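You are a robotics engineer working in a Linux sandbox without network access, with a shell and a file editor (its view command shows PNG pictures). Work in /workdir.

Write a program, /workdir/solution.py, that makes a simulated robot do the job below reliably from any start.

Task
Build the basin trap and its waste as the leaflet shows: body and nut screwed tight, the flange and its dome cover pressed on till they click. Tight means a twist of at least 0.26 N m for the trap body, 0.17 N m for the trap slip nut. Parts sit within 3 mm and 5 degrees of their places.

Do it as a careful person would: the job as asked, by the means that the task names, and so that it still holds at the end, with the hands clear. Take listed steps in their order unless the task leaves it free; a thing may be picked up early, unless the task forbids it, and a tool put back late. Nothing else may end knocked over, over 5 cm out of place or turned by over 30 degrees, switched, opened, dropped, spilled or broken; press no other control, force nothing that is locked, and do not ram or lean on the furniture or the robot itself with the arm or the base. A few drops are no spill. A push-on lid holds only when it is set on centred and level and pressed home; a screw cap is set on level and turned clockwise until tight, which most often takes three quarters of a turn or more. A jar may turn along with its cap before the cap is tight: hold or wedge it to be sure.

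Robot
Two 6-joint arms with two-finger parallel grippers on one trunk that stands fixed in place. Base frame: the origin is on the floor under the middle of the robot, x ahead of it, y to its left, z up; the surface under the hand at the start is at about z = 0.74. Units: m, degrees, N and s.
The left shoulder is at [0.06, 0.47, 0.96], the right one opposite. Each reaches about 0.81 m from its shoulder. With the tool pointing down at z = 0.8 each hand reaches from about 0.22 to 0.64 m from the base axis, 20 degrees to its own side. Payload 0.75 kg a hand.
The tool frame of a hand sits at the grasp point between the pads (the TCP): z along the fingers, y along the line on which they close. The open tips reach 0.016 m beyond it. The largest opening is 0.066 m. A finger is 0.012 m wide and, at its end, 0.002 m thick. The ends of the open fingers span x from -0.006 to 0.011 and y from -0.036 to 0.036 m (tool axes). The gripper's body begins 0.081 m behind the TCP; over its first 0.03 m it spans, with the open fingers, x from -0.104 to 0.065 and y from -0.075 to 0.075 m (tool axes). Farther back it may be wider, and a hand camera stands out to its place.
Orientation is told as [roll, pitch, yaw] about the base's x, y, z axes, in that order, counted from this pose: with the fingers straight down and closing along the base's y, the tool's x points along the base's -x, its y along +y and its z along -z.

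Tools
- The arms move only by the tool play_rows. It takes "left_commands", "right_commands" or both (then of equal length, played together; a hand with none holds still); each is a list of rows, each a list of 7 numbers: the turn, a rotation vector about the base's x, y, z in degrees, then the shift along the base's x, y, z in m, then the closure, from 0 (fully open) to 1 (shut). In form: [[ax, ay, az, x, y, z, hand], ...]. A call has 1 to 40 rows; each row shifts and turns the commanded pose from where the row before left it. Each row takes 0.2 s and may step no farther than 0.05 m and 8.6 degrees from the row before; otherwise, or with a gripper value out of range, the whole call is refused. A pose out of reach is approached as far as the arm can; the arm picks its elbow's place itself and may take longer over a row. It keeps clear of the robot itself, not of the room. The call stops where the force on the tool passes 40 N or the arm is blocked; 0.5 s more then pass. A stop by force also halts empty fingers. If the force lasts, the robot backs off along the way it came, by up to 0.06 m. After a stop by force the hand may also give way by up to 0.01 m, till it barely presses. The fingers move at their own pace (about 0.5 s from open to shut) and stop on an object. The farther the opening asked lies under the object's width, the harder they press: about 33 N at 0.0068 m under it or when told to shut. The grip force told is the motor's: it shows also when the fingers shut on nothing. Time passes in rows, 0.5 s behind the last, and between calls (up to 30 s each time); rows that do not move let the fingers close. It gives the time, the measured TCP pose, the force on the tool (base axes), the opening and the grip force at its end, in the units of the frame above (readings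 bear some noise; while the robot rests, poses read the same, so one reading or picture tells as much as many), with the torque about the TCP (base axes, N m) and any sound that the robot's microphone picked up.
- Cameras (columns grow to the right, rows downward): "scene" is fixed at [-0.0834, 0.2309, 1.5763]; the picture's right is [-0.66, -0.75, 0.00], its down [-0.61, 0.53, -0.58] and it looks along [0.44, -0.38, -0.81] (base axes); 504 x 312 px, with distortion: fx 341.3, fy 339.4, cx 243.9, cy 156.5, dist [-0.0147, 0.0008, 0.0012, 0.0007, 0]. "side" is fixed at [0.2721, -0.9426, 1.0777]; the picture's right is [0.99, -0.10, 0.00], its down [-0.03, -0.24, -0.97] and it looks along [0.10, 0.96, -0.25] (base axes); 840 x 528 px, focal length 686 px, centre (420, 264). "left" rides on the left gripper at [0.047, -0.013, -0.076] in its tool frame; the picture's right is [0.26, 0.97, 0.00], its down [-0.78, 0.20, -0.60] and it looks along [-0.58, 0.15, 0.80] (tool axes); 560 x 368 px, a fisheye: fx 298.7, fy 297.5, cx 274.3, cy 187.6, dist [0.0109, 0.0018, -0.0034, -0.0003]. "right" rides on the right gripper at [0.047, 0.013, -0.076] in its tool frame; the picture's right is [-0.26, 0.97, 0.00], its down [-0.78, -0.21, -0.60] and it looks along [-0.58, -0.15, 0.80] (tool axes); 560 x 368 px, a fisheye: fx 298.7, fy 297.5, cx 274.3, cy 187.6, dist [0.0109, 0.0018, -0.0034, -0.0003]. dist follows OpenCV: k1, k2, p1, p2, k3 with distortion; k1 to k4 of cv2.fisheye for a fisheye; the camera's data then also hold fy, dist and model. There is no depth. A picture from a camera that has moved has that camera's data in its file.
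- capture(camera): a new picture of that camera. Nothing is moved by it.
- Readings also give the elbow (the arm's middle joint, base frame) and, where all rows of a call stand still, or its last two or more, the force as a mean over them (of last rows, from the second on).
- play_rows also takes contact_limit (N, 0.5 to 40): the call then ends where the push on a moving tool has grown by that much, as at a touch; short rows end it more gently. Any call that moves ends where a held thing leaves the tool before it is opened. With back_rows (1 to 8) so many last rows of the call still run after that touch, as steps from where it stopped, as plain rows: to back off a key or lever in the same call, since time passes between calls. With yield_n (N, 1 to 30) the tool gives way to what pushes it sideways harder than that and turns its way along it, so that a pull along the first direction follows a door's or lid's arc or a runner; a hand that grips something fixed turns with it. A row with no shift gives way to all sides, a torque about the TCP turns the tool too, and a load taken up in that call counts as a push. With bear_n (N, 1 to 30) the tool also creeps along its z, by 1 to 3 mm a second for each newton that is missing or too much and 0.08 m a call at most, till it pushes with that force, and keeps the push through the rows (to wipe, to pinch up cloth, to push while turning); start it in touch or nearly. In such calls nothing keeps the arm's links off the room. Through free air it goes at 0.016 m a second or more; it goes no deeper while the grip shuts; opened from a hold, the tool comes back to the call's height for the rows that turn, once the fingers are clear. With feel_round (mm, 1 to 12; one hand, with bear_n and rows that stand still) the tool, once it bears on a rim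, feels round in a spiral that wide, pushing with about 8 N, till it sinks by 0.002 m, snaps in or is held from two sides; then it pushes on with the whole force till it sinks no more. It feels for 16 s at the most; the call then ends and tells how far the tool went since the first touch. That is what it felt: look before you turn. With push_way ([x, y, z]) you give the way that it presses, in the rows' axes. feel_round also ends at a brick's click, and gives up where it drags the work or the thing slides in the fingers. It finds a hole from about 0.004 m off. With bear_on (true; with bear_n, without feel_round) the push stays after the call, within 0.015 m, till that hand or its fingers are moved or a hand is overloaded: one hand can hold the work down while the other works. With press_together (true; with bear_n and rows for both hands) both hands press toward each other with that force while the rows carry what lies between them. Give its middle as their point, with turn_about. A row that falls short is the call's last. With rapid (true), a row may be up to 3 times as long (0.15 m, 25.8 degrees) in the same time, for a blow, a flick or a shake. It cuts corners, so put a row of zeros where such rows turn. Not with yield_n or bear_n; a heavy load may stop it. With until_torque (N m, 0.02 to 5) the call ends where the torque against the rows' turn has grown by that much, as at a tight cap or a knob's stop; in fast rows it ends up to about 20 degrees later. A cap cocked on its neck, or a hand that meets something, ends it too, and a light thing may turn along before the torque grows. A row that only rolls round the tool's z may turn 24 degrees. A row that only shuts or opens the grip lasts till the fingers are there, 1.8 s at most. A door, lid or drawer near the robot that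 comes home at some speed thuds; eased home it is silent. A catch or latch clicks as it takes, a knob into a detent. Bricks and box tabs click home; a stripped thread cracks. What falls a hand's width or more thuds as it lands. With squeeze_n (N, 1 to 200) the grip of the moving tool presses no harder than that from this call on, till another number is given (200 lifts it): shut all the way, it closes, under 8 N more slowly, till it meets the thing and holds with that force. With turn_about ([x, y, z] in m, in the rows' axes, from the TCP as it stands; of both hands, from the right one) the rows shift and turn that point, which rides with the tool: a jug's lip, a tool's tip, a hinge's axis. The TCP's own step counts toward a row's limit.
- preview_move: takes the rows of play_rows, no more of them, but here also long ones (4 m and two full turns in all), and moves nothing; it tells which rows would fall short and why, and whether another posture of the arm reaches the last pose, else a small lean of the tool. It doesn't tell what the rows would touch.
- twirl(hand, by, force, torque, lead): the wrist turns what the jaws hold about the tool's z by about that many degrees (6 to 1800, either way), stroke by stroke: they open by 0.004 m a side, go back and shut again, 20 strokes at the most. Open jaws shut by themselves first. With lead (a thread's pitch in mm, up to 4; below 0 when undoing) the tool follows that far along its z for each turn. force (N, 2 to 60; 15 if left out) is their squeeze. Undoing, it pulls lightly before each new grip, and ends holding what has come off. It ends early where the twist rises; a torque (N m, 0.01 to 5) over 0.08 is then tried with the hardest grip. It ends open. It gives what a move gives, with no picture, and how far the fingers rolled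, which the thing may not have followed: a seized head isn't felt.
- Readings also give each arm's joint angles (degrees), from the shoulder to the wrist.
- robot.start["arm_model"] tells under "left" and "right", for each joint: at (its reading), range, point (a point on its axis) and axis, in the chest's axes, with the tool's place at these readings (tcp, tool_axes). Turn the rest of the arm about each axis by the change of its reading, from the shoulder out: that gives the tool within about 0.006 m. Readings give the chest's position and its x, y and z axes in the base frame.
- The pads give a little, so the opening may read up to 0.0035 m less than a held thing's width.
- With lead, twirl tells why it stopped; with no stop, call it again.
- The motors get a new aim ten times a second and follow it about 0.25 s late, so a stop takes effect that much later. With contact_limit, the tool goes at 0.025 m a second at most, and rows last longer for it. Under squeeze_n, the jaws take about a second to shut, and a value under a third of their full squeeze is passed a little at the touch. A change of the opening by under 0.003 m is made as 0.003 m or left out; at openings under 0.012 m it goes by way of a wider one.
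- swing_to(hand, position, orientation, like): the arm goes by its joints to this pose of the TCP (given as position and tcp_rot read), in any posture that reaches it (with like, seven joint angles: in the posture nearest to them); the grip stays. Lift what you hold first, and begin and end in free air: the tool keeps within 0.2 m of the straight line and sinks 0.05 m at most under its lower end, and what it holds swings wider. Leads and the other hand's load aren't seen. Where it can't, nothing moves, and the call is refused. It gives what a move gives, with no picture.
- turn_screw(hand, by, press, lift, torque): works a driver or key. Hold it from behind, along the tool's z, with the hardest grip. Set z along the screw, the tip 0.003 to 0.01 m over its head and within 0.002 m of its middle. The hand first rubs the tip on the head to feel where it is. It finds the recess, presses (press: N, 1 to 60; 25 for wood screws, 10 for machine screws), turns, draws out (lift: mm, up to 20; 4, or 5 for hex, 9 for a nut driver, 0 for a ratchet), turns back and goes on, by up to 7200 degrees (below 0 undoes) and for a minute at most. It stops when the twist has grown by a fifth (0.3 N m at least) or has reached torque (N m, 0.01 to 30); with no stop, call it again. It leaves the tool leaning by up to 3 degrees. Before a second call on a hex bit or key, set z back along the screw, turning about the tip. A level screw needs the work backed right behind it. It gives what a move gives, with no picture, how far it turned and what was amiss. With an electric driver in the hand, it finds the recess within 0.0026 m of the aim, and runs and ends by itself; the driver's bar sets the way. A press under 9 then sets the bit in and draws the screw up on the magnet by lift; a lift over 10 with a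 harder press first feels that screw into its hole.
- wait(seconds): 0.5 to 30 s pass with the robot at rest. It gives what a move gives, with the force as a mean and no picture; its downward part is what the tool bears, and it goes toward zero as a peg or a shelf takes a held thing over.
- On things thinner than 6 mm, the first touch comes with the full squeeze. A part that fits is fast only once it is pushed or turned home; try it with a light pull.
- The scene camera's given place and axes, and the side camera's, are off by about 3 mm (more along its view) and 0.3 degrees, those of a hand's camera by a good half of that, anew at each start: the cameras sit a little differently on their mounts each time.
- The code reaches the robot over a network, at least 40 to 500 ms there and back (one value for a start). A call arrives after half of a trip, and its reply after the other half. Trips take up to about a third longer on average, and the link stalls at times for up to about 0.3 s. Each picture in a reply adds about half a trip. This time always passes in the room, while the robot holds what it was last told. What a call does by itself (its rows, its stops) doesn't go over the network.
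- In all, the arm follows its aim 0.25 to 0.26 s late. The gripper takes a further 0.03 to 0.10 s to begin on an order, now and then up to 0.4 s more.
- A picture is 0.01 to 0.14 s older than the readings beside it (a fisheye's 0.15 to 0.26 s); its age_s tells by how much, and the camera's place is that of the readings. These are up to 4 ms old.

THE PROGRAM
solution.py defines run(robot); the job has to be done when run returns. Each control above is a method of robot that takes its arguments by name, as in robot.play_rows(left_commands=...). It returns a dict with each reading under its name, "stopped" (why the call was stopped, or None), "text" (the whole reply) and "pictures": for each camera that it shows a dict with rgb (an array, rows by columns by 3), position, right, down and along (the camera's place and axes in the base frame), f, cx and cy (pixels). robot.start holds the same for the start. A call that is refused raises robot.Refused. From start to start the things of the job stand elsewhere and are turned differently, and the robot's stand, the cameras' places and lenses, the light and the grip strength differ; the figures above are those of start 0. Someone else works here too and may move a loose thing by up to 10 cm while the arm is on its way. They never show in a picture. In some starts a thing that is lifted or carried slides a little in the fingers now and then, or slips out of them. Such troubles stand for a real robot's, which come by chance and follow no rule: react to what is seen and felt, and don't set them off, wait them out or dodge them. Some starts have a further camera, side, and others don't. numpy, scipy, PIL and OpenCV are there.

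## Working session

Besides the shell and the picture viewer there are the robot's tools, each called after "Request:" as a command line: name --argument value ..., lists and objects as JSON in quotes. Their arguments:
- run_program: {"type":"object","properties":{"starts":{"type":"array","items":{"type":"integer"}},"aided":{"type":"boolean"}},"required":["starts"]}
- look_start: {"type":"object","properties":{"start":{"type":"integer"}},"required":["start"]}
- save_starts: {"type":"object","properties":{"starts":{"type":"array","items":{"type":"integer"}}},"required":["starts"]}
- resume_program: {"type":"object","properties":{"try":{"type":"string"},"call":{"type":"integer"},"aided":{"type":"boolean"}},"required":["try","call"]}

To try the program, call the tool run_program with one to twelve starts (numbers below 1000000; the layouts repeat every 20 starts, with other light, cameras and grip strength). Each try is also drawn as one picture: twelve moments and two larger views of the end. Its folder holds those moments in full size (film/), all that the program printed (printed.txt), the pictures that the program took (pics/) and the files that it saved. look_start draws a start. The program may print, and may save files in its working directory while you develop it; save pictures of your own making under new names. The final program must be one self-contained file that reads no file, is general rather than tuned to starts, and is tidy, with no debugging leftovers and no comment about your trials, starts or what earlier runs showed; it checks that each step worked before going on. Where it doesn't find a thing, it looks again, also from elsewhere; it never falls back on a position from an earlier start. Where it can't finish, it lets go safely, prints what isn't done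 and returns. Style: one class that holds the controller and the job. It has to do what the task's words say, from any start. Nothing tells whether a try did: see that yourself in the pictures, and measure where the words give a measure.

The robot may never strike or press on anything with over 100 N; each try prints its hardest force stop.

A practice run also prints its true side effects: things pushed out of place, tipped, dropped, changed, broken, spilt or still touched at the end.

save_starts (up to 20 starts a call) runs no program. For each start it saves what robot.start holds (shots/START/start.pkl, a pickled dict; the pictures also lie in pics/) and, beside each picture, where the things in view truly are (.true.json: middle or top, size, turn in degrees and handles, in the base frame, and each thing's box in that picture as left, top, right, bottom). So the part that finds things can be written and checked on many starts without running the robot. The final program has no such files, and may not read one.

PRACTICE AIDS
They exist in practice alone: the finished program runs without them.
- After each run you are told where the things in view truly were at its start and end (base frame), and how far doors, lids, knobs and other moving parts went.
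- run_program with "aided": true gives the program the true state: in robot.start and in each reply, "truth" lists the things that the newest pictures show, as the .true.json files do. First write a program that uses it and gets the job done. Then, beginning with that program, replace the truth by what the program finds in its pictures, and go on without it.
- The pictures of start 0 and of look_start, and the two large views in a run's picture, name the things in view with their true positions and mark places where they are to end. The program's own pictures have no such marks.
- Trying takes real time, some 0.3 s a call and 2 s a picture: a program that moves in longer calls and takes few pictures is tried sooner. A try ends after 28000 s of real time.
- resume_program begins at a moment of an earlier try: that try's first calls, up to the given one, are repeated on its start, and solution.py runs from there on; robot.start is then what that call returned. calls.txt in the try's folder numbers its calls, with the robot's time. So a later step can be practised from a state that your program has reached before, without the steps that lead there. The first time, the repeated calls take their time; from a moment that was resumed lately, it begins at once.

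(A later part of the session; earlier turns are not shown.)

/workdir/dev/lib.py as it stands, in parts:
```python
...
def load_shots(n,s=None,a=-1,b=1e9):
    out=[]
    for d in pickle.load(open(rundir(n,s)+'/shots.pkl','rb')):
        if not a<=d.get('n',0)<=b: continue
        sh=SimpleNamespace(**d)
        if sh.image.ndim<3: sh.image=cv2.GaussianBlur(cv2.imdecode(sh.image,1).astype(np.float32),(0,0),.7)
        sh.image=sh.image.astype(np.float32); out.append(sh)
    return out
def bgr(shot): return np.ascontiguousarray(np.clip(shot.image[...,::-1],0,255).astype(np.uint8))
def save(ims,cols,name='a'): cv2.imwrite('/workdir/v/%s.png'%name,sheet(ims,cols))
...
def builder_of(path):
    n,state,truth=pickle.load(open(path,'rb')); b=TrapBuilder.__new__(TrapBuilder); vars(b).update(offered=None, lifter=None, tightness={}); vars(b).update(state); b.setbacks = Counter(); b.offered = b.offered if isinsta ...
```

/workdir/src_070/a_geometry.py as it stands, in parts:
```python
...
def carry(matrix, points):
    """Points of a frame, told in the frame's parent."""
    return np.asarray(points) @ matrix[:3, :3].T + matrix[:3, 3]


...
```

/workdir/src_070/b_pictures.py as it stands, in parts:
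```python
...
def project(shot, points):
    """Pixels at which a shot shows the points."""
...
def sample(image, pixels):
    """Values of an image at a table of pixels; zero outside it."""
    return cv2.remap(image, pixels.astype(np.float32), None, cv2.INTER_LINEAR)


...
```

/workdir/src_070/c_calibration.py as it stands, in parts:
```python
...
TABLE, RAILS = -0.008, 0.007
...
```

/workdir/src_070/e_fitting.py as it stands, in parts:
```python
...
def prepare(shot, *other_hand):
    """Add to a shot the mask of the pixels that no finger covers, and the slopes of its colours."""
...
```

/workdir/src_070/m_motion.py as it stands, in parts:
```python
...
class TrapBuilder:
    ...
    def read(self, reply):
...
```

Request:
run_program --starts '[268,269,270,271,292,273,274,275]'

```text
start 268: the program ran to its end; ended at 1786 s after 979 calls; force stops 0; side effects: none; picture: runs/071_start268/film.png
truly, at the start (base frame, m): trap bowl middle [0.311, 0.003, 0.773], turned 151.0 degrees; large trap seal middle [0.319, 0.095, 0.757], turned -90.0 degrees; trap inlet pipe middle [0.474, 0.271, 0.792], turned 159.0 degrees; trap cone washer middle [0.384, 0.185, 0.758], turned -90.0 degrees; trap slip ring middle [0.304, 0.185, 0.756], turned -90.0 degrees; hair catcher basket middle [0.53, 0.241, 0.762], turned -37.0 degrees; trap body middle [0.497, -0.046, 0.775], turned -50.0 degrees; trap slip nut middle [0.251, -0.13, 0.76], turned -180.0 degrees; basin waste flange middle [0.467, -0.304, 0.771], turned 171.0 degrees; waste dome cover middle [0.329, -0.292, 0.755], turned 175.0 degrees; teal work board middle [0.394, -0.04, 0.753], turned -90.0 degrees; basin trap leaflet middle [0.709, 0.017, 0.873], turned -88.0 degrees
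truly, at the end (base frame, m): trap bowl middle [0.278, 0.014, 0.773], turned 145.0 degrees; large trap seal middle [0.278, 0.014, 0.786], turned -171.0 degrees; trap inlet pipe middle [0.278, 0.014, 0.866], turned 111.0 degrees; trap cone washer middle [0.278, 0.013, 0.873], turned -133.0 degrees; trap slip ring middle [0.278, 0.013, 0.878], turned -163.0 degrees; hair catcher basket middle [0.278, 0.013, 0.944], turned -92.0 degrees; trap body middle [0.291, 0.011, 0.829], turned -12.0 degrees; trap slip nut middle [0.278, 0.014, 0.872], turned -38.0 degrees; basin waste flange middle [0.278, 0.014, 0.926], turned -142.0 degrees; waste dome cover middle [0.278, 0.013, 0.962], turned 96.0 degrees
Done: bowl, seal, body (0.41 N m), pipe, washer, ring, nut (0.30 N m), flange (clicked), basket, dome (clicked)

start 269: the program ran to its end; ended at 1986 s after 1079 calls; force stops 0; side effects: none; picture: runs/071_start269/film.png
truly, at the start (base frame, m): trap bowl middle [0.414, -0.083, 0.773], turned 151.0 degrees; large trap seal middle [0.347, 0.092, 0.757], turned -87.0 degrees; trap inlet pipe middle [0.629, 0.261, 0.755], turned 114.0 degrees; trap cone washer middle [0.406, 0.191, 0.758], turned -87.0 degrees; trap slip ring middle [0.327, 0.186, 0.756], turned -87.0 degrees; hair catcher basket middle [0.54, 0.047, 0.767], turned -60.0 degrees; trap body middle [0.502, -0.187, 0.776], turned 15.0 degrees; trap slip nut middle [0.308, -0.268, 0.76], turned -61.0 degrees; basin waste flange middle [0.56, -0.271, 0.771], turned 14.0 degrees; waste dome cover middle [0.439, -0.302, 0.755], turned -2.0 degrees; teal work board middle [0.429, -0.033, 0.753], turned -87.0 degrees
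truly, at the end (base frame, m): trap bowl middle [0.307, 0.032, 0.773], turned 139.0 degrees; large trap seal middle [0.307, 0.033, 0.786], turned -84.0 degrees; trap inlet pipe middle [0.307, 0.032, 0.866], turned -90.0 degrees; trap cone washer middle [0.307, 0.032, 0.873], turned -119.0 degrees; trap slip ring middle [0.307, 0.032, 0.878], turned -160.0 degrees; hair catcher basket middle [0.308, 0.032, 0.944], turned -80.0 degrees; trap body middle [0.294, 0.032, 0.829], turned -178.0 degrees; trap slip nut middle [0.307, 0.032, 0.872], turned -160.0 degrees; basin waste flange middle [0.307, 0.032, 0.926], turned 54.0 degrees; waste dome cover middle [0.308, 0.032, 0.962], turned 167.0 degrees
Done: bowl, seal, body (0.42 N m), pipe, washer, ring, nut (0.31 N m), flange (clicked), basket, dome (clicked)

start 270: the program ran to its end; ended at 2091 s after 1039 calls; force stops 0; side effects: none; picture: runs/071_start270/film.png
truly, at the start (base frame, m): trap bowl middle [0.301, -0.035, 0.773], turned -128.0 degrees; large trap seal middle [0.319, 0.095, 0.757], turned -90.0 degrees; trap inlet pipe middle [0.476, 0.275, 0.792], turned 108.0 degrees; trap cone washer middle [0.384, 0.185, 0.758], turned -90.0 degrees; trap slip ring middle [0.304, 0.185, 0.756], turned -90.0 degrees; hair catcher basket middle [0.456, 0.108, 0.767], turned 2.0 degrees; trap body middle [0.495, 0.01, 0.774], turned -138.0 degrees; trap slip nut middle [0.319, -0.133, 0.76], turned -26.0 degrees; basin waste flange middle [0.439, -0.213, 0.771], turned 153.0 degrees; waste dome cover middle [0.332, -0.357, 0.747], turned 117.0 degrees; teal work board middle [0.394, -0.04, 0.753], turned -90.0 degrees; basin trap leaflet middle [0.679, -0.075, 0.873], turned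 -88.0 degrees
truly, at the end (base frame, m): trap bowl middle [0.288, 0.013, 0.773], turned -136.0 degrees; large trap seal middle [0.288, 0.013, 0.786], turned -173.0 degrees; trap inlet pipe middle [0.288, 0.013, 0.866], turned 64.0 degrees; trap cone washer middle [0.288, 0.013, 0.873], turned -135.0 degrees; trap slip ring middle [0.289, 0.013, 0.878], turned -168.0 degrees; hair catcher basket middle [0.289, 0.013, 0.944], turned 51.0 degrees; trap body middle [0.279, 0.022, 0.829], turned 135.0 degrees; trap slip nut middle [0.288, 0.013, 0.872], turned -20.0 degrees; basin waste flange middle [0.288, 0.013, 0.926], turned 173.0 degrees; waste dome cover middle [0.289, 0.013, 0.962], turned 54.0 degrees
Setback: the basket has been moved
Done: bowl, seal, body (0.47 N m), pipe, washer, ring, nut (0.32 N m), flange (clicked), basket, dome (clicked)

start 271: the program ran to its end; ended at 2214 s after 1164 calls; force stops 0; side effects: none; picture: runs/071_start271/film.png
truly, at the start (base frame, m): trap bowl middle [0.323, 0.027, 0.773], turned 65.0 degrees; large trap seal middle [0.369, 0.146, 0.757], turned -90.0 degrees; trap inlet pipe middle [0.513, 0.114, 0.8], turned 15.0 degrees; trap cone washer middle [0.434, 0.235, 0.758], turned -90.0 degrees; trap slip ring middle [0.354, 0.235, 0.756], turned -90.0 degrees; hair catcher basket middle [0.568, 0.309, 0.759], turned -89.0 degrees; trap body middle [0.539, -0.019, 0.774], turned -121.0 degrees; trap slip nut middle [0.414, 0.048, 0.76], turned 36.0 degrees; basin waste flange middle [0.351, -0.214, 0.771], turned 70.0 degrees; waste dome cover middle [0.463, -0.298, 0.747], turned -80.0 degrees; teal work board middle [0.444, 0.01, 0.753], turned -90.0 degrees; basin trap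 leaflet middle [0.733, -0.097, 0.873], turned -91.0 degrees
truly, at the end (base frame, m): trap bowl middle [0.336, 0.033, 0.773], turned 11.0 degrees; large trap seal middle [0.336, 0.033, 0.786], turned 155.0 degrees; trap inlet pipe middle [0.336, 0.033, 0.866], turned -30.0 degrees; trap cone washer middle [0.336, 0.033, 0.873], turned -135.0 degrees; trap slip ring middle [0.336, 0.033, 0.878], turned -164.0 degrees; hair catcher basket middle [0.337, 0.033, 0.944], turned -151.0 degrees; trap body middle [0.322, 0.033, 0.829], turned 179.0 degrees; trap slip nut middle [0.336, 0.033, 0.872], turned -122.0 degrees; basin waste flange middle [0.336, 0.033, 0.926], turned 25.0 degrees; waste dome cover middle [0.337, 0.033, 0.962], turned 19.0 degrees
Setback: the arm was stopped: stopped in row 5 (right hand): the held thing left the tool; the commanded pose is now the measured one
Done: bowl, seal, body (0.43 N m), pipe, washer, ring, nut (0.32 N m), flange (clicked), basket, dome (clicked)

start 292: the program ran to its end; ended at 2366 s after 1061 calls; force stops 0; side effects: none; picture: runs/071_start292/film.png
truly, at the start (base frame, m): trap bowl middle [0.33, -0.096, 0.773], turned -105.0 degrees; large trap seal middle [0.319, -0.005, 0.757], turned -90.0 degrees; trap inlet pipe middle [0.445, 0.173, 0.792], turned -24.0 degrees; trap cone washer middle [0.384, 0.085, 0.758], turned -90.0 degrees; trap slip ring middle [0.304, 0.085, 0.756], turned -90.0 degrees; hair catcher basket middle [0.45, 0.062, 0.767], turned 89.0 degrees; trap body middle [0.501, -0.077, 0.774], turned -123.0 degrees; trap slip nut middle [0.29, -0.191, 0.76], turned 142.0 degrees; basin waste flange middle [0.29, -0.454, 0.763], turned -67.0 degrees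; waste dome cover middle [0.492, -0.423, 0.752], turned 85.0 degrees; teal work board middle [0.394, -0.14, 0.753], turned -90.0 degrees; basin trap leaflet middle [0.695, -0.205, 0.873], turned -92.0 degrees
truly, at the end (base frame, m): trap bowl middle [0.281, -0.075, 0.773], turned -168.0 degrees; large trap seal middle [0.281, -0.076, 0.786], turned -77.0 degrees; trap inlet pipe middle [0.28, -0.075, 0.866], turned -73.0 degrees; trap cone washer middle [0.28, -0.075, 0.873], turned 17.0 degrees; trap slip ring middle [0.28, -0.075, 0.878], turned 13.0 degrees; hair catcher basket middle [0.28, -0.075, 0.944], turned 61.0 degrees; trap body middle [0.282, -0.062, 0.829], turned 83.0 degrees; trap slip nut middle [0.281, -0.075, 0.872], turned 154.0 degrees; basin waste flange middle [0.28, -0.075, 0.926], turned -17.0 degrees; waste dome cover middle [0.28, -0.075, 0.962], turned -121.0 degrees
Setback: the nut has been moved
Done: bowl, seal, body (0.42 N m), pipe, washer, ring, nut (0.32 N m), flange (clicked), basket, dome (clicked)

start 273: the program ran to its end; ended at 2394 s after 1155 calls; force stops 0; side effects: none; picture: runs/071_start273/film.png
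truly, at the start (base frame, m): trap bowl middle [0.453, -0.082, 0.773], turned -129.0 degrees; large trap seal middle [0.369, 0.184, 0.757], turned -90.0 degrees; trap inlet pipe middle [0.543, 0.1, 0.8], turned -42.0 degrees; trap cone washer middle [0.434, 0.285, 0.758], turned -90.0 degrees; trap slip ring middle [0.354, 0.285, 0.756], turned -90.0 degrees; hair catcher basket middle [0.548, 0.373, 0.759], turned 128.0 degrees; trap body middle [0.539, -0.088, 0.789], turned -90.0 degrees; trap slip nut middle [0.353, 0.109, 0.76], turned 79.0 degrees; basin waste flange middle [0.364, -0.26, 0.763], turned -115.0 degrees; waste dome cover middle [0.343, -0.143, 0.755], turned -143.0 degrees; teal work board middle [0.444, 0.06, 0.753], turned -90.0 degrees
truly, at the end (base frame, m): trap bowl middle [0.336, -0.038, 0.773], turned -146.0 degrees; large trap seal middle [0.335, -0.038, 0.786], turned 163.0 degrees; trap inlet pipe middle [0.336, -0.038, 0.866], turned -140.0 degrees; trap cone washer middle [0.336, -0.038, 0.873], turned 164.0 degrees; trap slip ring middle [0.336, -0.038, 0.878], turned 22.0 degrees; hair catcher basket middle [0.337, -0.038, 0.944], turned 53.0 degrees; trap body middle [0.346, -0.03, 0.829], turned 39.0 degrees; trap slip nut middle [0.336, -0.038, 0.872], turned 79.0 degrees; basin waste flange middle [0.336, -0.038, 0.926], turned -93.0 degrees; waste dome cover middle [0.337, -0.038, 0.962], turned -128.0 degrees
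Setback: the washer does not sit on the stack
Done: bowl, seal, body (0.47 N m), pipe, washer, ring, nut (0.30 N m), flange (clicked), basket, dome (clicked)

start 274: the program ran to its end; ended at 2112 s after 1071 calls; force stops 0; side effects: none; picture: runs/071_start274/film.png
truly, at the start (base frame, m): trap bowl middle [0.506, -0.176, 0.773], turned -70.0 degrees; large trap seal middle [0.419, 0.084, 0.757], turned -90.0 degrees; trap inlet pipe middle [0.628, 0.187, 0.8], turned -62.0 degrees; trap cone washer middle [0.484, 0.185, 0.758], turned -90.0 degrees; trap slip ring middle [0.404, 0.185, 0.756], turned -90.0 degrees; hair catcher basket middle [0.562, 0.062, 0.767], turned 27.0 degrees; trap body middle [0.589, -0.188, 0.789], turned -90.0 degrees; trap slip nut middle [0.419, -0.095, 0.76], turned 121.0 degrees; basin waste flange middle [0.555, -0.338, 0.763], turned -164.0 degrees; waste dome cover middle [0.375, -0.316, 0.753], turned 146.0 degrees; teal work board middle [0.494, -0.04, 0.753], turned -90.0 degrees
truly, at the end (base frame, m): trap bowl middle [0.376, -0.069, 0.773], turned -82.0 degrees; large trap seal middle [0.376, -0.069, 0.786], turned 124.0 degrees; trap inlet pipe middle [0.376, -0.069, 0.866], turned -109.0 degrees; trap cone washer middle [0.376, -0.069, 0.873], turned -109.0 degrees; trap slip ring middle [0.376, -0.069, 0.878], turned 12.0 degrees; hair catcher basket middle [0.377, -0.068, 0.944], turned 8.0 degrees; trap body middle [0.384, -0.058, 0.829], turned 53.0 degrees; trap slip nut middle [0.376, -0.069, 0.872], turned 125.0 degrees; basin waste flange middle [0.376, -0.069, 0.926], turned -129.0 degrees; waste dome cover middle [0.377, -0.068, 0.962], turned -70.0 degrees
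Setback: the arm was stopped: stopped in row 5 (right hand): the held thing left the tool; the commanded pose is now the measured one
Done: bowl, seal, body (0.42 N m), pipe, washer, ring, nut (0.30 N m), flange (clicked), basket, dome (clicked)

start 275: the program ran to its end; ended at 2193 s after 1129 calls; force stops 0; side effects: none; picture: runs/071_start275/film.png
truly, at the start (base frame, m): trap bowl middle [0.314, -0.099, 0.773], turned -38.0 degrees; large trap seal middle [0.369, 0.045, 0.757], turned -90.0 degrees; trap inlet pipe middle [0.566, -0.146, 0.8], turned -22.0 degrees; trap cone washer middle [0.434, 0.135, 0.758], turned -90.0 degrees; trap slip ring middle [0.354, 0.135, 0.756], turned -90.0 degrees; hair catcher basket middle [0.501, 0.234, 0.759], turned -43.0 degrees; trap body middle [0.532, -0.036, 0.774], turned 133.0 degrees; trap slip nut middle [0.337, -0.205, 0.76], turned 69.0 degrees; basin waste flange middle [0.399, -0.376, 0.767], turned -25.0 degrees; waste dome cover middle [0.312, -0.286, 0.755], turned -175.0 degrees; teal work board middle [0.444, -0.09, 0.753], turned -90.0 degrees; basin trap leaflet middle [0.754, -0.054, 0.873], turned -95.0 degrees
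truly, at the end (base frame, m): trap bowl middle [0.325, -0.04, 0.773], turned -64.0 degrees; large trap seal middle [0.324, -0.04, 0.786], turned -148.0 degrees; trap inlet pipe middle [0.325, -0.04, 0.866], turned -11.0 degrees; trap cone washer middle [0.325, -0.04, 0.873], turned -126.0 degrees; trap slip ring middle [0.325, -0.04, 0.878], turned -163.0 degrees; hair catcher basket middle [0.326, -0.039, 0.944], turned -42.0 degrees; trap body middle [0.312, -0.038, 0.829], turned 172.0 degrees; trap slip nut middle [0.325, -0.04, 0.872], turned 72.0 degrees; basin waste flange middle [0.325, -0.04, 0.926], turned 122.0 degrees; waste dome cover middle [0.326, -0.039, 0.962], turned 161.0 degrees
Done: bowl, seal, body (0.45 N m), pipe, washer, ring, nut (0.32 N m), flange (clicked), basket, dome (clicked)
```

```bash
cd /workdir && md5sum solution.py runs/071_start268/solution.py && ls runs | tail -10 && for s in 268 269 270 271 292 273 274 275; do echo "== $s"; cat runs/071_start$s/printed.txt | cut -c1-200; done; head -5 runs/071_start271/calls.txt | cut -c1-200; grep -ciE "thud" runs/071_start*/calls.txt
```

```text
0981146f9dcc5065b1734708a526a6cf  solution.py
0981146f9dcc5065b1734708a526a6cf  runs/071_start268/solution.py
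070_start266
070_start267
071_start268
071_start269
071_start270
071_start271
071_start273
071_start274
071_start275
071_start292
== 268
Done: bowl, seal, body (0.41 N m), pipe, washer, ring, nut (0.30 N m), flange (clicked), basket, dome (clicked)
== 269
Done: bowl, seal, body (0.42 N m), pipe, washer, ring, nut (0.31 N m), flange (clicked), basket, dome (clicked)
== 270
Setback: the basket has been moved
Done: bowl, seal, body (0.47 N m), pipe, washer, ring, nut (0.32 N m), flange (clicked), basket, dome (clicked)
== 271
Setback: the arm was stopped: stopped in row 5 (right hand): the held thing left the tool; the commanded pose is now the measured one
Done: bowl, seal, body (0.43 N m), pipe, washer, ring, nut (0.32 N m), flange (clicked), basket, dome (clicked)
== 292
Setback: the nut has been moved
Done: bowl, seal, body (0.42 N m), pipe, washer, ring, nut (0.32 N m), flange (clicked), basket, dome (clicked)
== 273
Setback: the washer does not sit on the stack
Done: bowl, seal, body (0.47 N m), pipe, washer, ring, nut (0.30 N m), flange (clicked), basket, dome (clicked)
== 274
Setback: the arm was stopped: stopped in row 5 (right hand): the held thing left the tool; the commanded pose is now the measured one
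Done: bowl, seal, body (0.42 N m), pipe, washer, ring, nut (0.30 N m), flange (clicked), basket, dome (clicked)
== 275
Done: bowl, seal, body (0.45 N m), pipe, washer, ring, nut (0.32 N m), flange (clicked), basket, dome (clicked)
1 1.5 s swing_to
2 3.1 s swing_to
3 8.1 s play_rows
4 8.2 s capture
5 14.3 s play_rows
runs/071_start268/calls.txt:0
runs/071_start269/calls.txt:0
runs/071_start270/calls.txt:0
runs/071_start271/calls.txt:0
runs/071_start273/calls.txt:0
runs/071_start274/calls.txt:0
runs/071_start275/calls.txt:0
runs/071_start292/calls.txt:0
```

View /workdir/runs/071_start273/film.png

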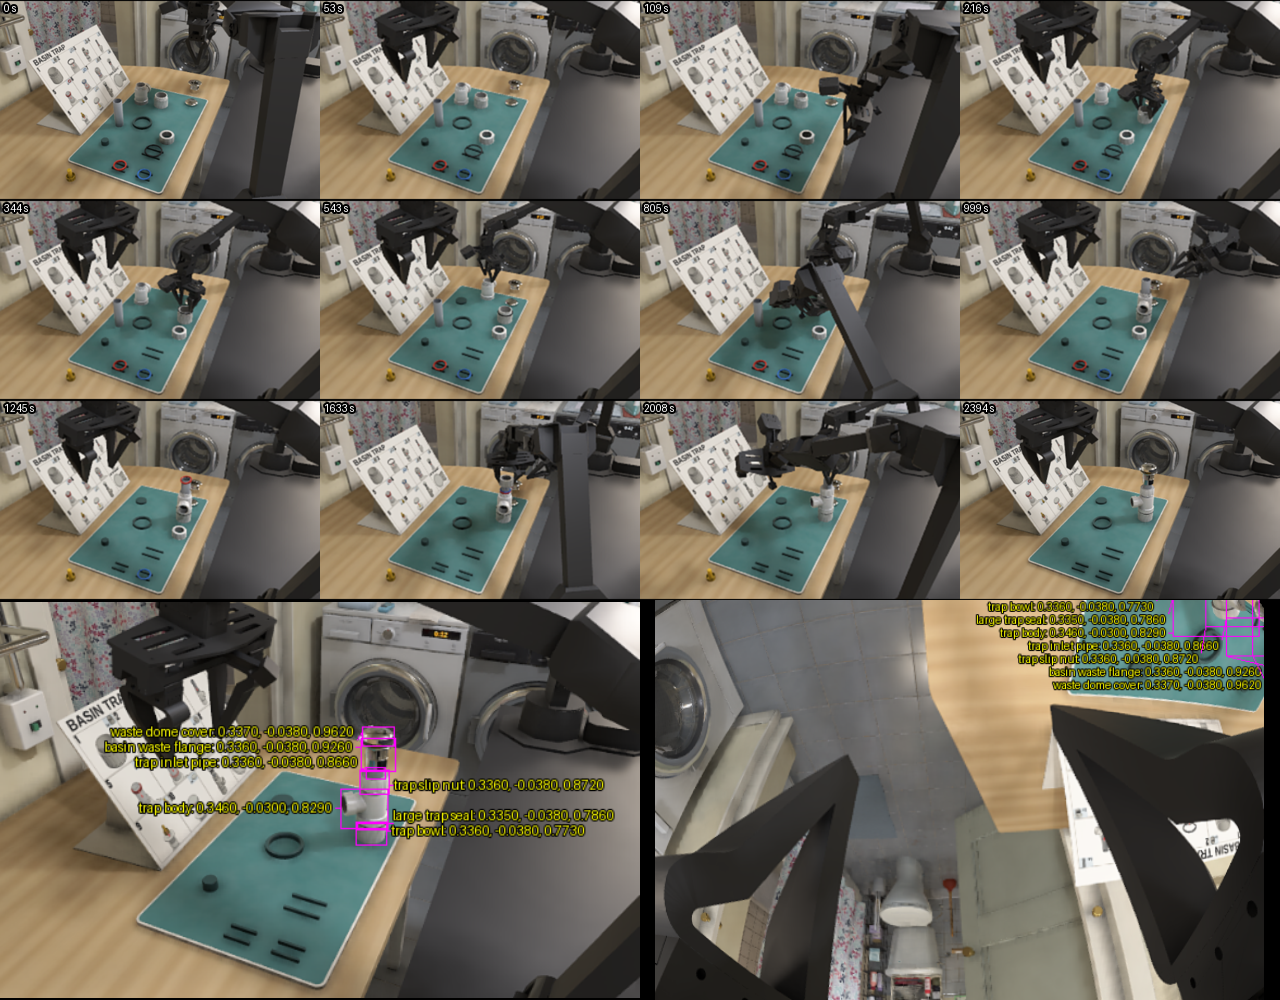

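```bash
cd /workdir && ls v | head -50; ls start0/pics; cat > /tmp/lf.py <<'E'
exec(open('/workdir/dev/lib.py').read())
best=[]
for st in (260,262,263,265,267):
    b=builder_of(sorted(glob.glob('/workdir/runs/070_start%d/ck_01_*.pkl'%st))[0])
    shots=load_shots(70,st,0,70)
    u,v=np.meshgrid(np.linspace(0.215,-0.215,1290),np.linspace(0.31,0,930))
    pts=carry(b.leaflet,u[...,None]*Y+v[...,None]*np.array([0.5,0,0.866])+TABLE*Z)
    for s in shots:
        if not hasattr(s,'free'): prepare(s)
        px=project(s,pts); ok=sample(s.free,px)
        area=cv2.contourArea(np.array([px[0,0],px[0,-1],px[-1,-1],px[-1,0]],np.float32).clip(0,[560,368]).astype(np.float32))
        best.append((ok.mean()**3*area,st,s.n,cv2.remap(bgr(s),px.astype(np.float32),None,cv2.INTER_CUBIC)))
    best=sorted(best,key=lambda t:-t[0])[:4]
print([t[:3] for t in best])
save([cv2.resize(t[3],(860,620)) for t in best],2)
E
OMP_NUM_THREADS=1 python /tmp/lf.py
```

```text
a.png
b.png
ck_224.pkl
ck_229.pkl
ck_232.pkl
ck_236.pkl
d1.txt
d2.txt
dry_a.txt
dry_b.txt
hands0.png
hands1.png
leaf3.png
loc1.pkl
path236.pkl
reg_a.txt
s0a.txt
s0b.txt
s1a.txt
s1b.txt
scenes0.png
scenes1.png
side0.png
sides0.png
sides1.png
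sides2.png
sides3.png
spots
stock
t152.txt
t180.txt
000_left.json
000_left.png
000_right.json
000_right.png
000_scene.json
000_scene.png
000_side.json
000_side.png
[(np.float64(8435.120353704637), 267, 14), (np.float64(7397.147913318647), 263, 14), (np.float64(7203.6285465527635), 263, 32), (np.float64(6498.940812395486), 265, 32)]
```

View /workdir/v/leaf3.png

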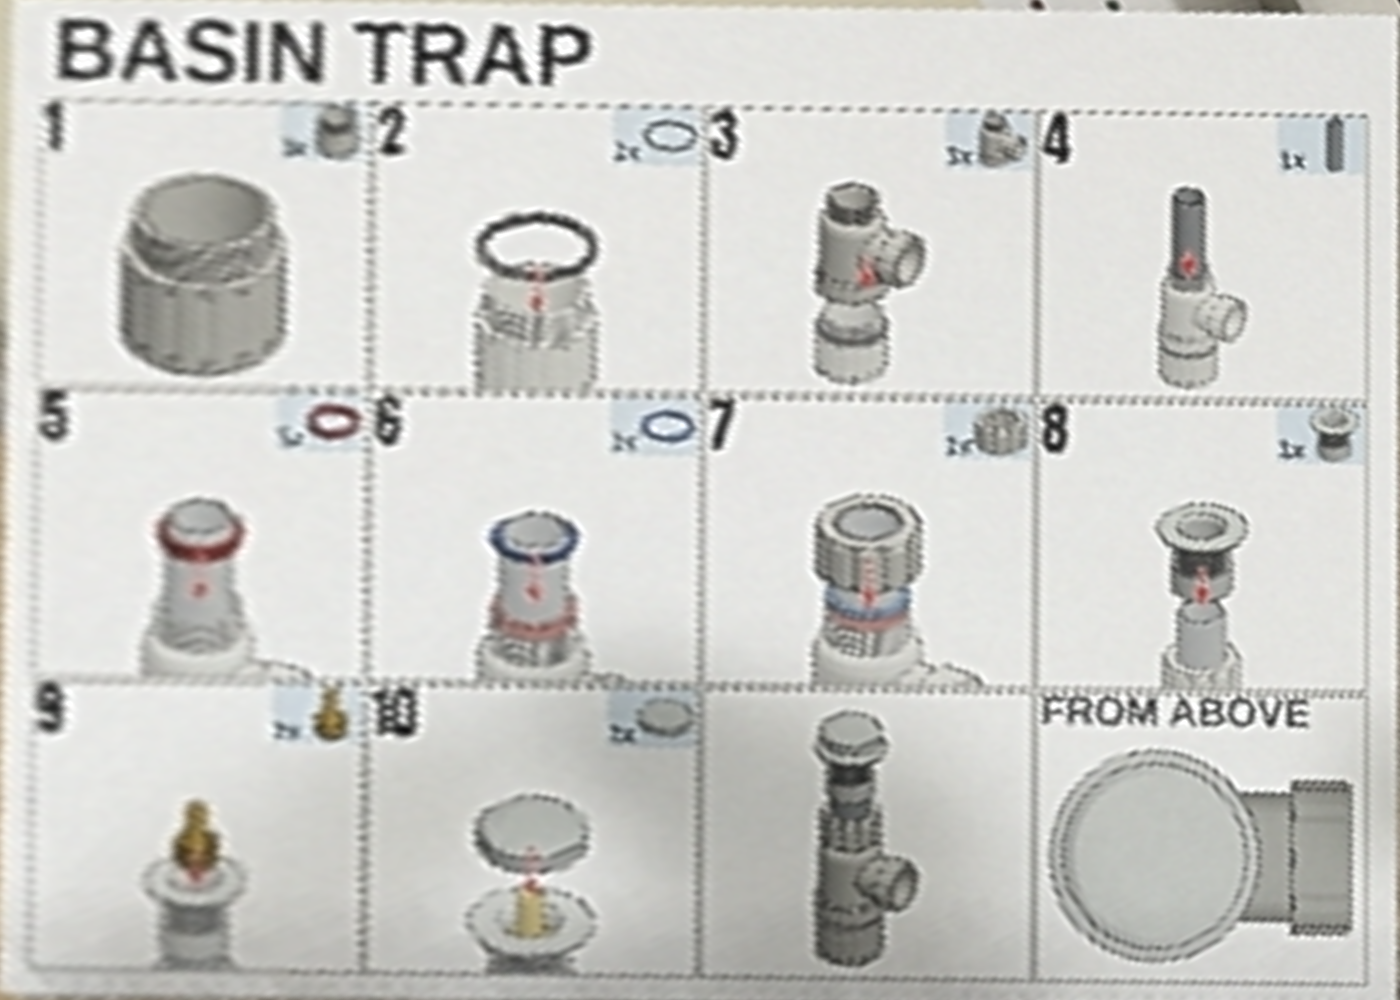

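View /workdir/start0/pics/000_scene.png

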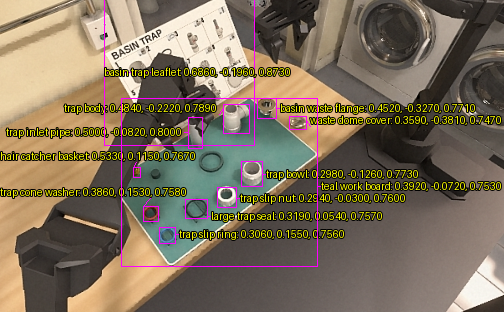

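Request:
run_program --starts '[276,277,278,279,281,283,285,286]'

```text
start 276: the program ran to its end; ended at 2435 s after 1219 calls; force stops 0; side effects: none; picture: runs/072_start276/film.png
truly, at the start (base frame, m): trap bowl middle [0.415, 0.041, 0.773], turned -122.0 degrees; large trap seal middle [0.399, 0.183, 0.757], turned -90.0 degrees; trap inlet pipe middle [0.554, 0.14, 0.8], turned -84.0 degrees; trap cone washer middle [0.464, 0.284, 0.758], turned -90.0 degrees; trap slip ring middle [0.384, 0.284, 0.756], turned -90.0 degrees; hair catcher basket middle [0.604, 0.013, 0.767], turned 180.0 degrees; trap body middle [0.567, -0.09, 0.789], turned -90.0 degrees; trap slip nut middle [0.384, -0.044, 0.76], turned 74.0 degrees; basin waste flange middle [0.596, -0.201, 0.771], turned -11.0 degrees; waste dome cover middle [0.492, -0.299, 0.747], turned -169.0 degrees; teal work board middle [0.473, 0.059, 0.753], turned -90.0 degrees
truly, at the end (base frame, m): trap bowl middle [0.36, -0.038, 0.773], turned -162.0 degrees; large trap seal middle [0.36, -0.038, 0.786], turned 110.0 degrees; trap inlet pipe middle [0.36, -0.038, 0.866], turned -127.0 degrees; trap cone washer middle [0.36, -0.038, 0.873], turned 83.0 degrees; trap slip ring middle [0.36, -0.038, 0.878], turned 77.0 degrees; hair catcher basket middle [0.361, -0.037, 0.944], turned 48.0 degrees; trap body middle [0.371, -0.031, 0.829], turned 31.0 degrees; trap slip nut middle [0.36, -0.038, 0.872], turned 67.0 degrees; basin waste flange middle [0.36, -0.038, 0.926], turned 15.0 degrees; waste dome cover middle [0.361, -0.037, 0.962], turned -139.0 degrees
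Setback: the arm was stopped: stopped in row 1 (right hand): the held thing left the tool; the commanded pose is now the measured one
Done: bowl, seal, body (0.46 N m), pipe, washer, ring, nut (0.30 N m), flange (clicked), basket, dome (clicked)

start 277: the program ran to its end; ended at 1977 s after 1006 calls; force stops 0; side effects: none; picture: runs/072_start277/film.png
truly, at the start (base frame, m): trap bowl middle [0.313, -0.017, 0.773], turned 70.0 degrees; large trap seal middle [0.369, 0.146, 0.757], turned -90.0 degrees; trap inlet pipe middle [0.57, 0.336, 0.792], turned -9.0 degrees; trap cone washer middle [0.434, 0.235, 0.758], turned -90.0 degrees; trap slip ring middle [0.354, 0.235, 0.756], turned -90.0 degrees; hair catcher basket middle [0.542, 0.272, 0.767], turned -45.0 degrees; trap body middle [0.562, 0.028, 0.774], turned -24.0 degrees; trap slip nut middle [0.381, -0.101, 0.76], turned -54.0 degrees; basin waste flange middle [0.443, -0.245, 0.771], turned 47.0 degrees; waste dome cover middle [0.333, -0.299, 0.747], turned 168.0 degrees; teal work board middle [0.444, 0.01, 0.753], turned -90.0 degrees
truly, at the end (base frame, m): trap bowl middle [0.334, 0.03, 0.773], turned 42.0 degrees; large trap seal middle [0.335, 0.03, 0.786], turned -176.0 degrees; trap inlet pipe middle [0.335, 0.03, 0.866], turned -63.0 degrees; trap cone washer middle [0.335, 0.03, 0.873], turned -151.0 degrees; trap slip ring middle [0.335, 0.03, 0.878], turned -164.0 degrees; hair catcher basket middle [0.336, 0.03, 0.944], turned -85.0 degrees; trap body middle [0.341, 0.041, 0.829], turned 58.0 degrees; trap slip nut middle [0.334, 0.03, 0.872], turned -48.0 degrees; basin waste flange middle [0.335, 0.03, 0.926], turned 47.0 degrees; waste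 dome cover middle [0.336, 0.03, 0.962], turned 42.0 degrees
Done: bowl, seal, body (0.43 N m), pipe, washer, ring, nut (0.32 N m), flange (clicked), basket, dome (clicked)

start 278: the program ran to its end; ended at 1837 s after 994 calls; force stops 0; side effects: none; picture: runs/072_start278/film.png
truly, at the start (base frame, m): trap bowl middle [0.324, 0.071, 0.773], turned -172.0 degrees; large trap seal middle [0.319, 0.185, 0.757], turned -90.0 degrees; trap inlet pipe middle [0.528, -0.033, 0.8], turned -80.0 degrees; trap cone washer middle [0.384, 0.285, 0.758], turned -90.0 degrees; trap slip ring middle [0.304, 0.285, 0.756], turned -90.0 degrees; hair catcher basket middle [0.551, 0.399, 0.759], turned -90.0 degrees; trap body middle [0.502, 0.061, 0.774], turned 32.0 degrees; trap slip nut middle [0.285, -0.09, 0.76], turned -15.0 degrees; basin waste flange middle [0.522, -0.188, 0.771], turned -158.0 degrees; waste dome cover middle [0.432, -0.239, 0.747], turned 111.0 degrees; teal work board middle [0.394, 0.06, 0.753], turned -90.0 degrees
truly, at the end (base frame, m): trap bowl middle [0.289, 0.017, 0.773], turned -166.0 degrees; large trap seal middle [0.289, 0.018, 0.786], turned -177.0 degrees; trap inlet pipe middle [0.289, 0.017, 0.866], turned -83.0 degrees; trap cone washer middle [0.289, 0.017, 0.873], turned -139.0 degrees; trap slip ring middle [0.289, 0.017, 0.878], turned -164.0 degrees; hair catcher basket middle [0.289, 0.018, 0.944], turned -151.0 degrees; trap body middle [0.295, 0.006, 0.829], turned -60.0 degrees; trap slip nut middle [0.289, 0.017, 0.872], turned -36.0 degrees; basin waste flange middle [0.289, 0.017, 0.926], turned -129.0 degrees; waste dome cover middle [0.289, 0.018, 0.962], turned 117.0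 degrees
truly, parts that move: heated towel rail switch slides from 0 (shut) to 13 (open) mm: 0 at the start, 0 to 0 on the way, 0 at the end
Done: bowl, seal, body (0.44 N m), pipe, washer, ring, nut (0.30 N m), flange (clicked), basket, dome (clicked)

start 279: the program ran to its end; ended at 2093 s after 1083 calls; force stops 0; side effects: none; picture: runs/072_start279/film.png
truly, at the start (base frame, m): trap bowl middle [0.318, 0.135, 0.773], turned -134.0 degrees; large trap seal middle [0.365, 0.252, 0.757], turned -88.0 degrees; trap inlet pipe middle [0.495, 0.276, 0.8], turned 127.0 degrees; trap cone washer middle [0.428, 0.344, 0.758], turned -88.0 degrees; trap slip ring middle [0.348, 0.341, 0.756], turned -88.0 degrees; hair catcher basket middle [0.579, 0.366, 0.767], turned 95.0 degrees; trap body middle [0.57, 0.144, 0.774], turned 73.0 degrees; trap slip nut middle [0.359, 0.039, 0.76], turned -172.0 degrees; basin waste flange middle [0.446, -0.136, 0.771], turned 117.0 degrees; waste dome cover middle [0.331, -0.126, 0.755], turned -45.0 degrees; teal work board middle [0.445, 0.119, 0.753], turned -88.0 degrees; basin trap leaflet middle [0.742, 0.105, 0.873], turned -87.0 degrees
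truly, at the end (base frame, m): trap bowl middle [0.335, 0.039, 0.773], turned -159.0 degrees; large trap seal middle [0.335, 0.039, 0.786], turned -173.0 degrees; trap inlet pipe middle [0.335, 0.039, 0.866], turned 83.0 degrees; trap cone washer middle [0.334, 0.039, 0.873], turned -128.0 degrees; trap slip ring middle [0.335, 0.039, 0.878], turned -155.0 degrees; hair catcher basket middle [0.334, 0.038, 0.944], turned 1.0 degrees; trap body middle [0.335, 0.026, 0.829], turned -90.0 degrees; trap slip nut middle [0.335, 0.039, 0.872], turned 177.0 degrees; basin waste flange middle [0.335, 0.039, 0.926], turned 134.0 degrees; waste dome cover middle [0.334, 0.038, 0.962], turned 13.0 degrees
Done: bowl, seal, body (0.41 N m), pipe, washer, ring, nut (0.32 N m), flange (clicked), basket, dome (clicked)

start 281: the program ran to its end; ended at 2035 s after 1018 calls; force stops 0; side effects: none; picture: runs/072_start281/film.png
truly, at the start (base frame, m): trap bowl middle [0.326, 0.047, 0.773], turned -19.0 degrees; large trap seal middle [0.369, 0.145, 0.757], turned -90.0 degrees; trap inlet pipe middle [0.567, 0.005, 0.8], turned -14.0 degrees; trap cone washer middle [0.434, 0.235, 0.758], turned -90.0 degrees; trap slip ring middle [0.354, 0.235, 0.756], turned -90.0 degrees; hair catcher basket middle [0.501, 0.216, 0.767], turned 50.0 degrees; trap body middle [0.491, -0.09, 0.776], turned -16.0 degrees; trap slip nut middle [0.348, -0.146, 0.76], turned 142.0 degrees; basin waste flange middle [0.477, -0.297, 0.764], turned -13.0 degrees; waste dome cover middle [0.333, -0.278, 0.752], turned -24.0 degrees; teal work board middle [0.444, 0.01, 0.753], turned -90.0 degrees
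truly, at the end (base frame, m): trap bowl middle [0.33, 0.026, 0.773], turned -51.0 degrees; large trap seal middle [0.33, 0.026, 0.786], turned 174.0 degrees; trap inlet pipe middle [0.33, 0.026, 0.866], turned -43.0 degrees; trap cone washer middle [0.33, 0.026, 0.873], turned -112.0 degrees; trap slip ring middle [0.33, 0.026, 0.878], turned -163.0 degrees; hair catcher basket middle [0.331, 0.026, 0.944], turned 21.0 degrees; trap body middle [0.319, 0.034, 0.829], turned 144.0 degrees; trap slip nut middle [0.33, 0.026, 0.872], turned 143.0 degrees; basin waste flange middle [0.33, 0.026, 0.926], turned 60.0 degrees; waste dome cover middle [0.331, 0.026, 0.962], turned 128.0 degrees
Done: bowl, seal, body (0.41 N m), pipe, washer, ring, nut (0.31 N m), flange (clicked), basket, dome (clicked)

start 283: the program ran to its end; ended at 1838 s after 1020 calls; force stops 0; side effects: none; picture: runs/072_start283/film.png
truly, at the start (base frame, m): trap bowl middle [0.341, 0.045, 0.773], turned -42.0 degrees; large trap seal middle [0.369, 0.145, 0.757], turned -90.0 degrees; trap inlet pipe middle [0.591, 0.234, 0.8], turned -78.0 degrees; trap cone washer middle [0.434, 0.235, 0.758], turned -90.0 degrees; trap slip ring middle [0.354, 0.235, 0.756], turned -90.0 degrees; hair catcher basket middle [0.541, 0.073, 0.767], turned -92.0 degrees; trap body middle [0.498, -0.111, 0.776], turned -23.0 degrees; trap slip nut middle [0.316, -0.092, 0.76], turned -13.0 degrees; basin waste flange middle [0.395, -0.176, 0.771], turned 36.0 degrees; waste dome cover middle [0.369, -0.266, 0.753], turned -75.0 degrees; teal work board middle [0.444, 0.01, 0.753], turned -90.0 degrees; basin trap leaflet middle [0.719, -0.032, 0.873], turned -90.0 degrees
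truly, at the end (base frame, m): trap bowl middle [0.33, 0.033, 0.773], turned -71.0 degrees; large trap seal middle [0.33, 0.033, 0.786], turned 176.0 degrees; trap inlet pipe middle [0.329, 0.033, 0.866], turned 131.0 degrees; trap cone washer middle [0.33, 0.033, 0.873], turned 111.0 degrees; trap slip ring middle [0.33, 0.033, 0.878], turned 87.0 degrees; hair catcher basket middle [0.33, 0.033, 0.944], turned -111.0 degrees; trap body middle [0.318, 0.027, 0.829], turned -153.0 degrees; trap slip nut middle [0.33, 0.033, 0.872], turned -114.0 degrees; basin waste flange middle [0.329, 0.033, 0.926], turned 19.0 degrees; waste dome cover middle [0.33, 0.033, 0.962], turned 76.0 degrees
truly, parts that move: heated towel rail switch slides from 0 (shut) to 13 (open) mm: 0 at the start, 0 to 0 on the way, 0 at the end
Done: bowl, seal, body (0.41 N m), pipe, washer, ring, nut (0.32 N m), flange (clicked), basket, dome (clicked)

start 285: the program ran to its end; ended at 2726 s after 1185 calls; force stops 0; side effects: none; picture: runs/072_start285/film.png
truly, at the start (base frame, m): trap bowl middle [0.337, 0.112, 0.773], turned -30.0 degrees; large trap seal middle [0.32, 0.211, 0.757], turned -91.0 degrees; trap inlet pipe middle [0.542, 0.125, 0.8], turned 81.0 degrees; trap cone washer middle [0.387, 0.311, 0.758], turned -91.0 degrees; trap slip ring middle [0.307, 0.312, 0.756], turned -91.0 degrees; hair catcher basket middle [0.458, 0.16, 0.767], turned 24.0 degrees; trap body middle [0.485, -0.064, 0.789], turned -91.0 degrees; trap slip nut middle [0.388, -0.008, 0.76], turned 89.0 degrees; basin waste flange middle [0.417, -0.221, 0.764], turned 44.0 degrees; waste dome cover middle [0.405, -0.111, 0.755], turned 176.0 degrees; teal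 work board middle [0.393, 0.086, 0.753], turned -91.0 degrees; basin trap leaflet middle [0.694, 0.024, 0.873], turned -90.0 degrees
truly, at the end (base frame, m): trap bowl middle [0.284, 0.011, 0.773], turned -43.0 degrees; large trap seal middle [0.284, 0.01, 0.786], turned 175.0 degrees; trap inlet pipe middle [0.285, 0.01, 0.866], turned 26.0 degrees; trap cone washer middle [0.285, 0.01, 0.873], turned 5.0 degrees; trap slip ring middle [0.285, 0.011, 0.878], turned -154.0 degrees; hair catcher basket middle [0.285, 0.011, 0.944], turned 59.0 degrees; trap body middle [0.291, 0.022, 0.829], turned 59.0 degrees; trap slip nut middle [0.284, 0.011, 0.872], turned 116.0 degrees; basin waste flange middle [0.285, 0.01, 0.926], turned 149.0 degrees; waste dome cover middle [0.285, 0.011, 0.962], turned -169.0 degrees
truly, parts that move: heated towel rail switch slides from 0 (shut) to 13 (open) mm: 0 at the start, 0 to 0 on the way, 0 at the end
Setback: the washer does not sit on the stack
Done: bowl, seal, body (0.40 N m), pipe, washer, ring, nut (0.31 N m), flange (clicked), basket, dome (clicked)

start 286: the program ran to its end; ended at 2158 s after 973 calls; force stops 0; side effects: none; picture: runs/072_start286/film.png
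truly, at the start (base frame, m): trap bowl middle [0.378, -0.153, 0.773], turned 179.0 degrees; large trap seal middle [0.397, 0.094, 0.757], turned -88.0 degrees; trap inlet pipe middle [0.558, 0.22, 0.8], turned -107.0 degrees; trap cone washer middle [0.459, 0.185, 0.758], turned -88.0 degrees; trap slip ring middle [0.379, 0.183, 0.756], turned -88.0 degrees; hair catcher basket middle [0.619, 0.158, 0.767], turned 38.0 degrees; trap body middle [0.55, -0.101, 0.774], turned 39.0 degrees; trap slip nut middle [0.354, -0.074, 0.76], turned -60.0 degrees; basin waste flange middle [0.507, -0.211, 0.771], turned 133.0 degrees; waste dome cover middle [0.403, -0.284, 0.755], turned -173.0 degrees; teal work board middle [0.476, -0.039, 0.753], turned -88.0 degrees
truly, at the end (base frame, m): trap bowl middle [0.364, 0.036, 0.773], turned 67.0 degrees; large trap seal middle [0.363, 0.036, 0.786], turned 84.0 degrees; trap inlet pipe middle [0.363, 0.036, 0.866], turned 36.0 degrees; trap cone washer middle [0.364, 0.036, 0.873], turned 97.0 degrees; trap slip ring middle [0.363, 0.036, 0.878], turned 40.0 degrees; hair catcher basket middle [0.364, 0.036, 0.944], turned 15.0 degrees; trap body middle [0.352, 0.042, 0.829], turned 152.0 degrees; trap slip nut middle [0.364, 0.036, 0.872], turned 158.0 degrees; basin waste flange middle [0.363, 0.036, 0.926], turned 159.0 degrees; waste dome cover middle [0.364, 0.036, 0.962], turned -86.0 degrees
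Setback: the arm was stopped: stopped in row 6 (right hand): the held thing left the tool; the commanded pose is now the measured one
Done: bowl, seal, body (0.40 N m), pipe, washer, ring, nut (0.32 N m), flange (clicked), basket, dome (clicked)
```

```bash
cd /workdir && md5sum solution.py runs/072_start276/solution.py && ls runs/072_start276 runs/072_start276/film && ls runs/072_start276/pics | head -5 && ls runs/072_start276/pics | wc -l && cat dev/picsheet.py && for d in runs/071_start271 runs/071_start274 runs/072_start276 runs/072_start286 runs/071_start273 runs/072_start285; do echo $d; awk '{print $4}' $d/calls.txt | sort | uniq -c | tr '\n' ' '; awk 'NF>4' $d/calls.txt | head -3; echo; done
```

```text
0981146f9dcc5065b1734708a526a6cf  solution.py
0981146f9dcc5065b1734708a526a6cf  runs/072_start276/solution.py
runs/072_start276:
calls.txt
film
film.png
pics
printed.txt
solution.py

runs/072_start276/film:
00_0s.png
01_53s.png
02_114s.png
03_236s.png
04_374s.png
05_582s.png
06_841s.png
07_1049s.png
08_1292s.png
09_1685s.png
10_2080s.png
11_2435s.png
000_left.json
000_left.png
000_right.json
000_right.png
000_scene.json
390
"""picsheet.py RUN START COLS CROP calls... -> v/a.png"""
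import sys,glob,cv2,numpy as np
sys.path.insert(0,'/workdir/dev'); from cam0 import sheet
d=glob.glob('/workdir/runs/%03d_start%s'%(int(sys.argv[1]),sys.argv[2]))[0]; cols=int(sys.argv[3]); crop=int(sys.argv[4]); ims=[]
num=lambda f:int(f.split('/')[-1].split('_')[0])
files=sorted([f for f in glob.glob(d+'/pics/*.png') if num(f)>0],key=num)
calls=[int(l.split()[0]) for l in open(d+'/calls.txt') if 'capture' in l]
F=dict(zip(calls,files))
for n in sys.argv[5:]:
    f=F[int(n)]; im=cv2.imread(f)[::-1,::-1].copy()
    if crop: im=cv2.resize(im[max(0,230-crop//2):230+crop//2,280-crop//2:280+crop//2],(400,400),interpolation=cv2.INTER_CUBIC)
    cv2.putText(im,'%s %s'%(n,f.split('/')[-1]),(3,16),0,.55,(0,255,255),2); ims.append(im)
cv2.imwrite('/workdir/v/a.png',sheet(ims,cols))
runs/071_start271
    181 capture     950 play_rows      33 swing_to 
runs/071_start274
    178 capture     864 play_rows      29 swing_to 
runs/072_start276
    191 capture     995 play_rows      33 swing_to 
runs/072_start286
    174 capture     767 play_rows      32 swing_to 
runs/071_start273
    186 capture     934 play_rows      35 swing_to 
runs/072_start285
    193 capture     960 play_rows      32 swing_to 
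```

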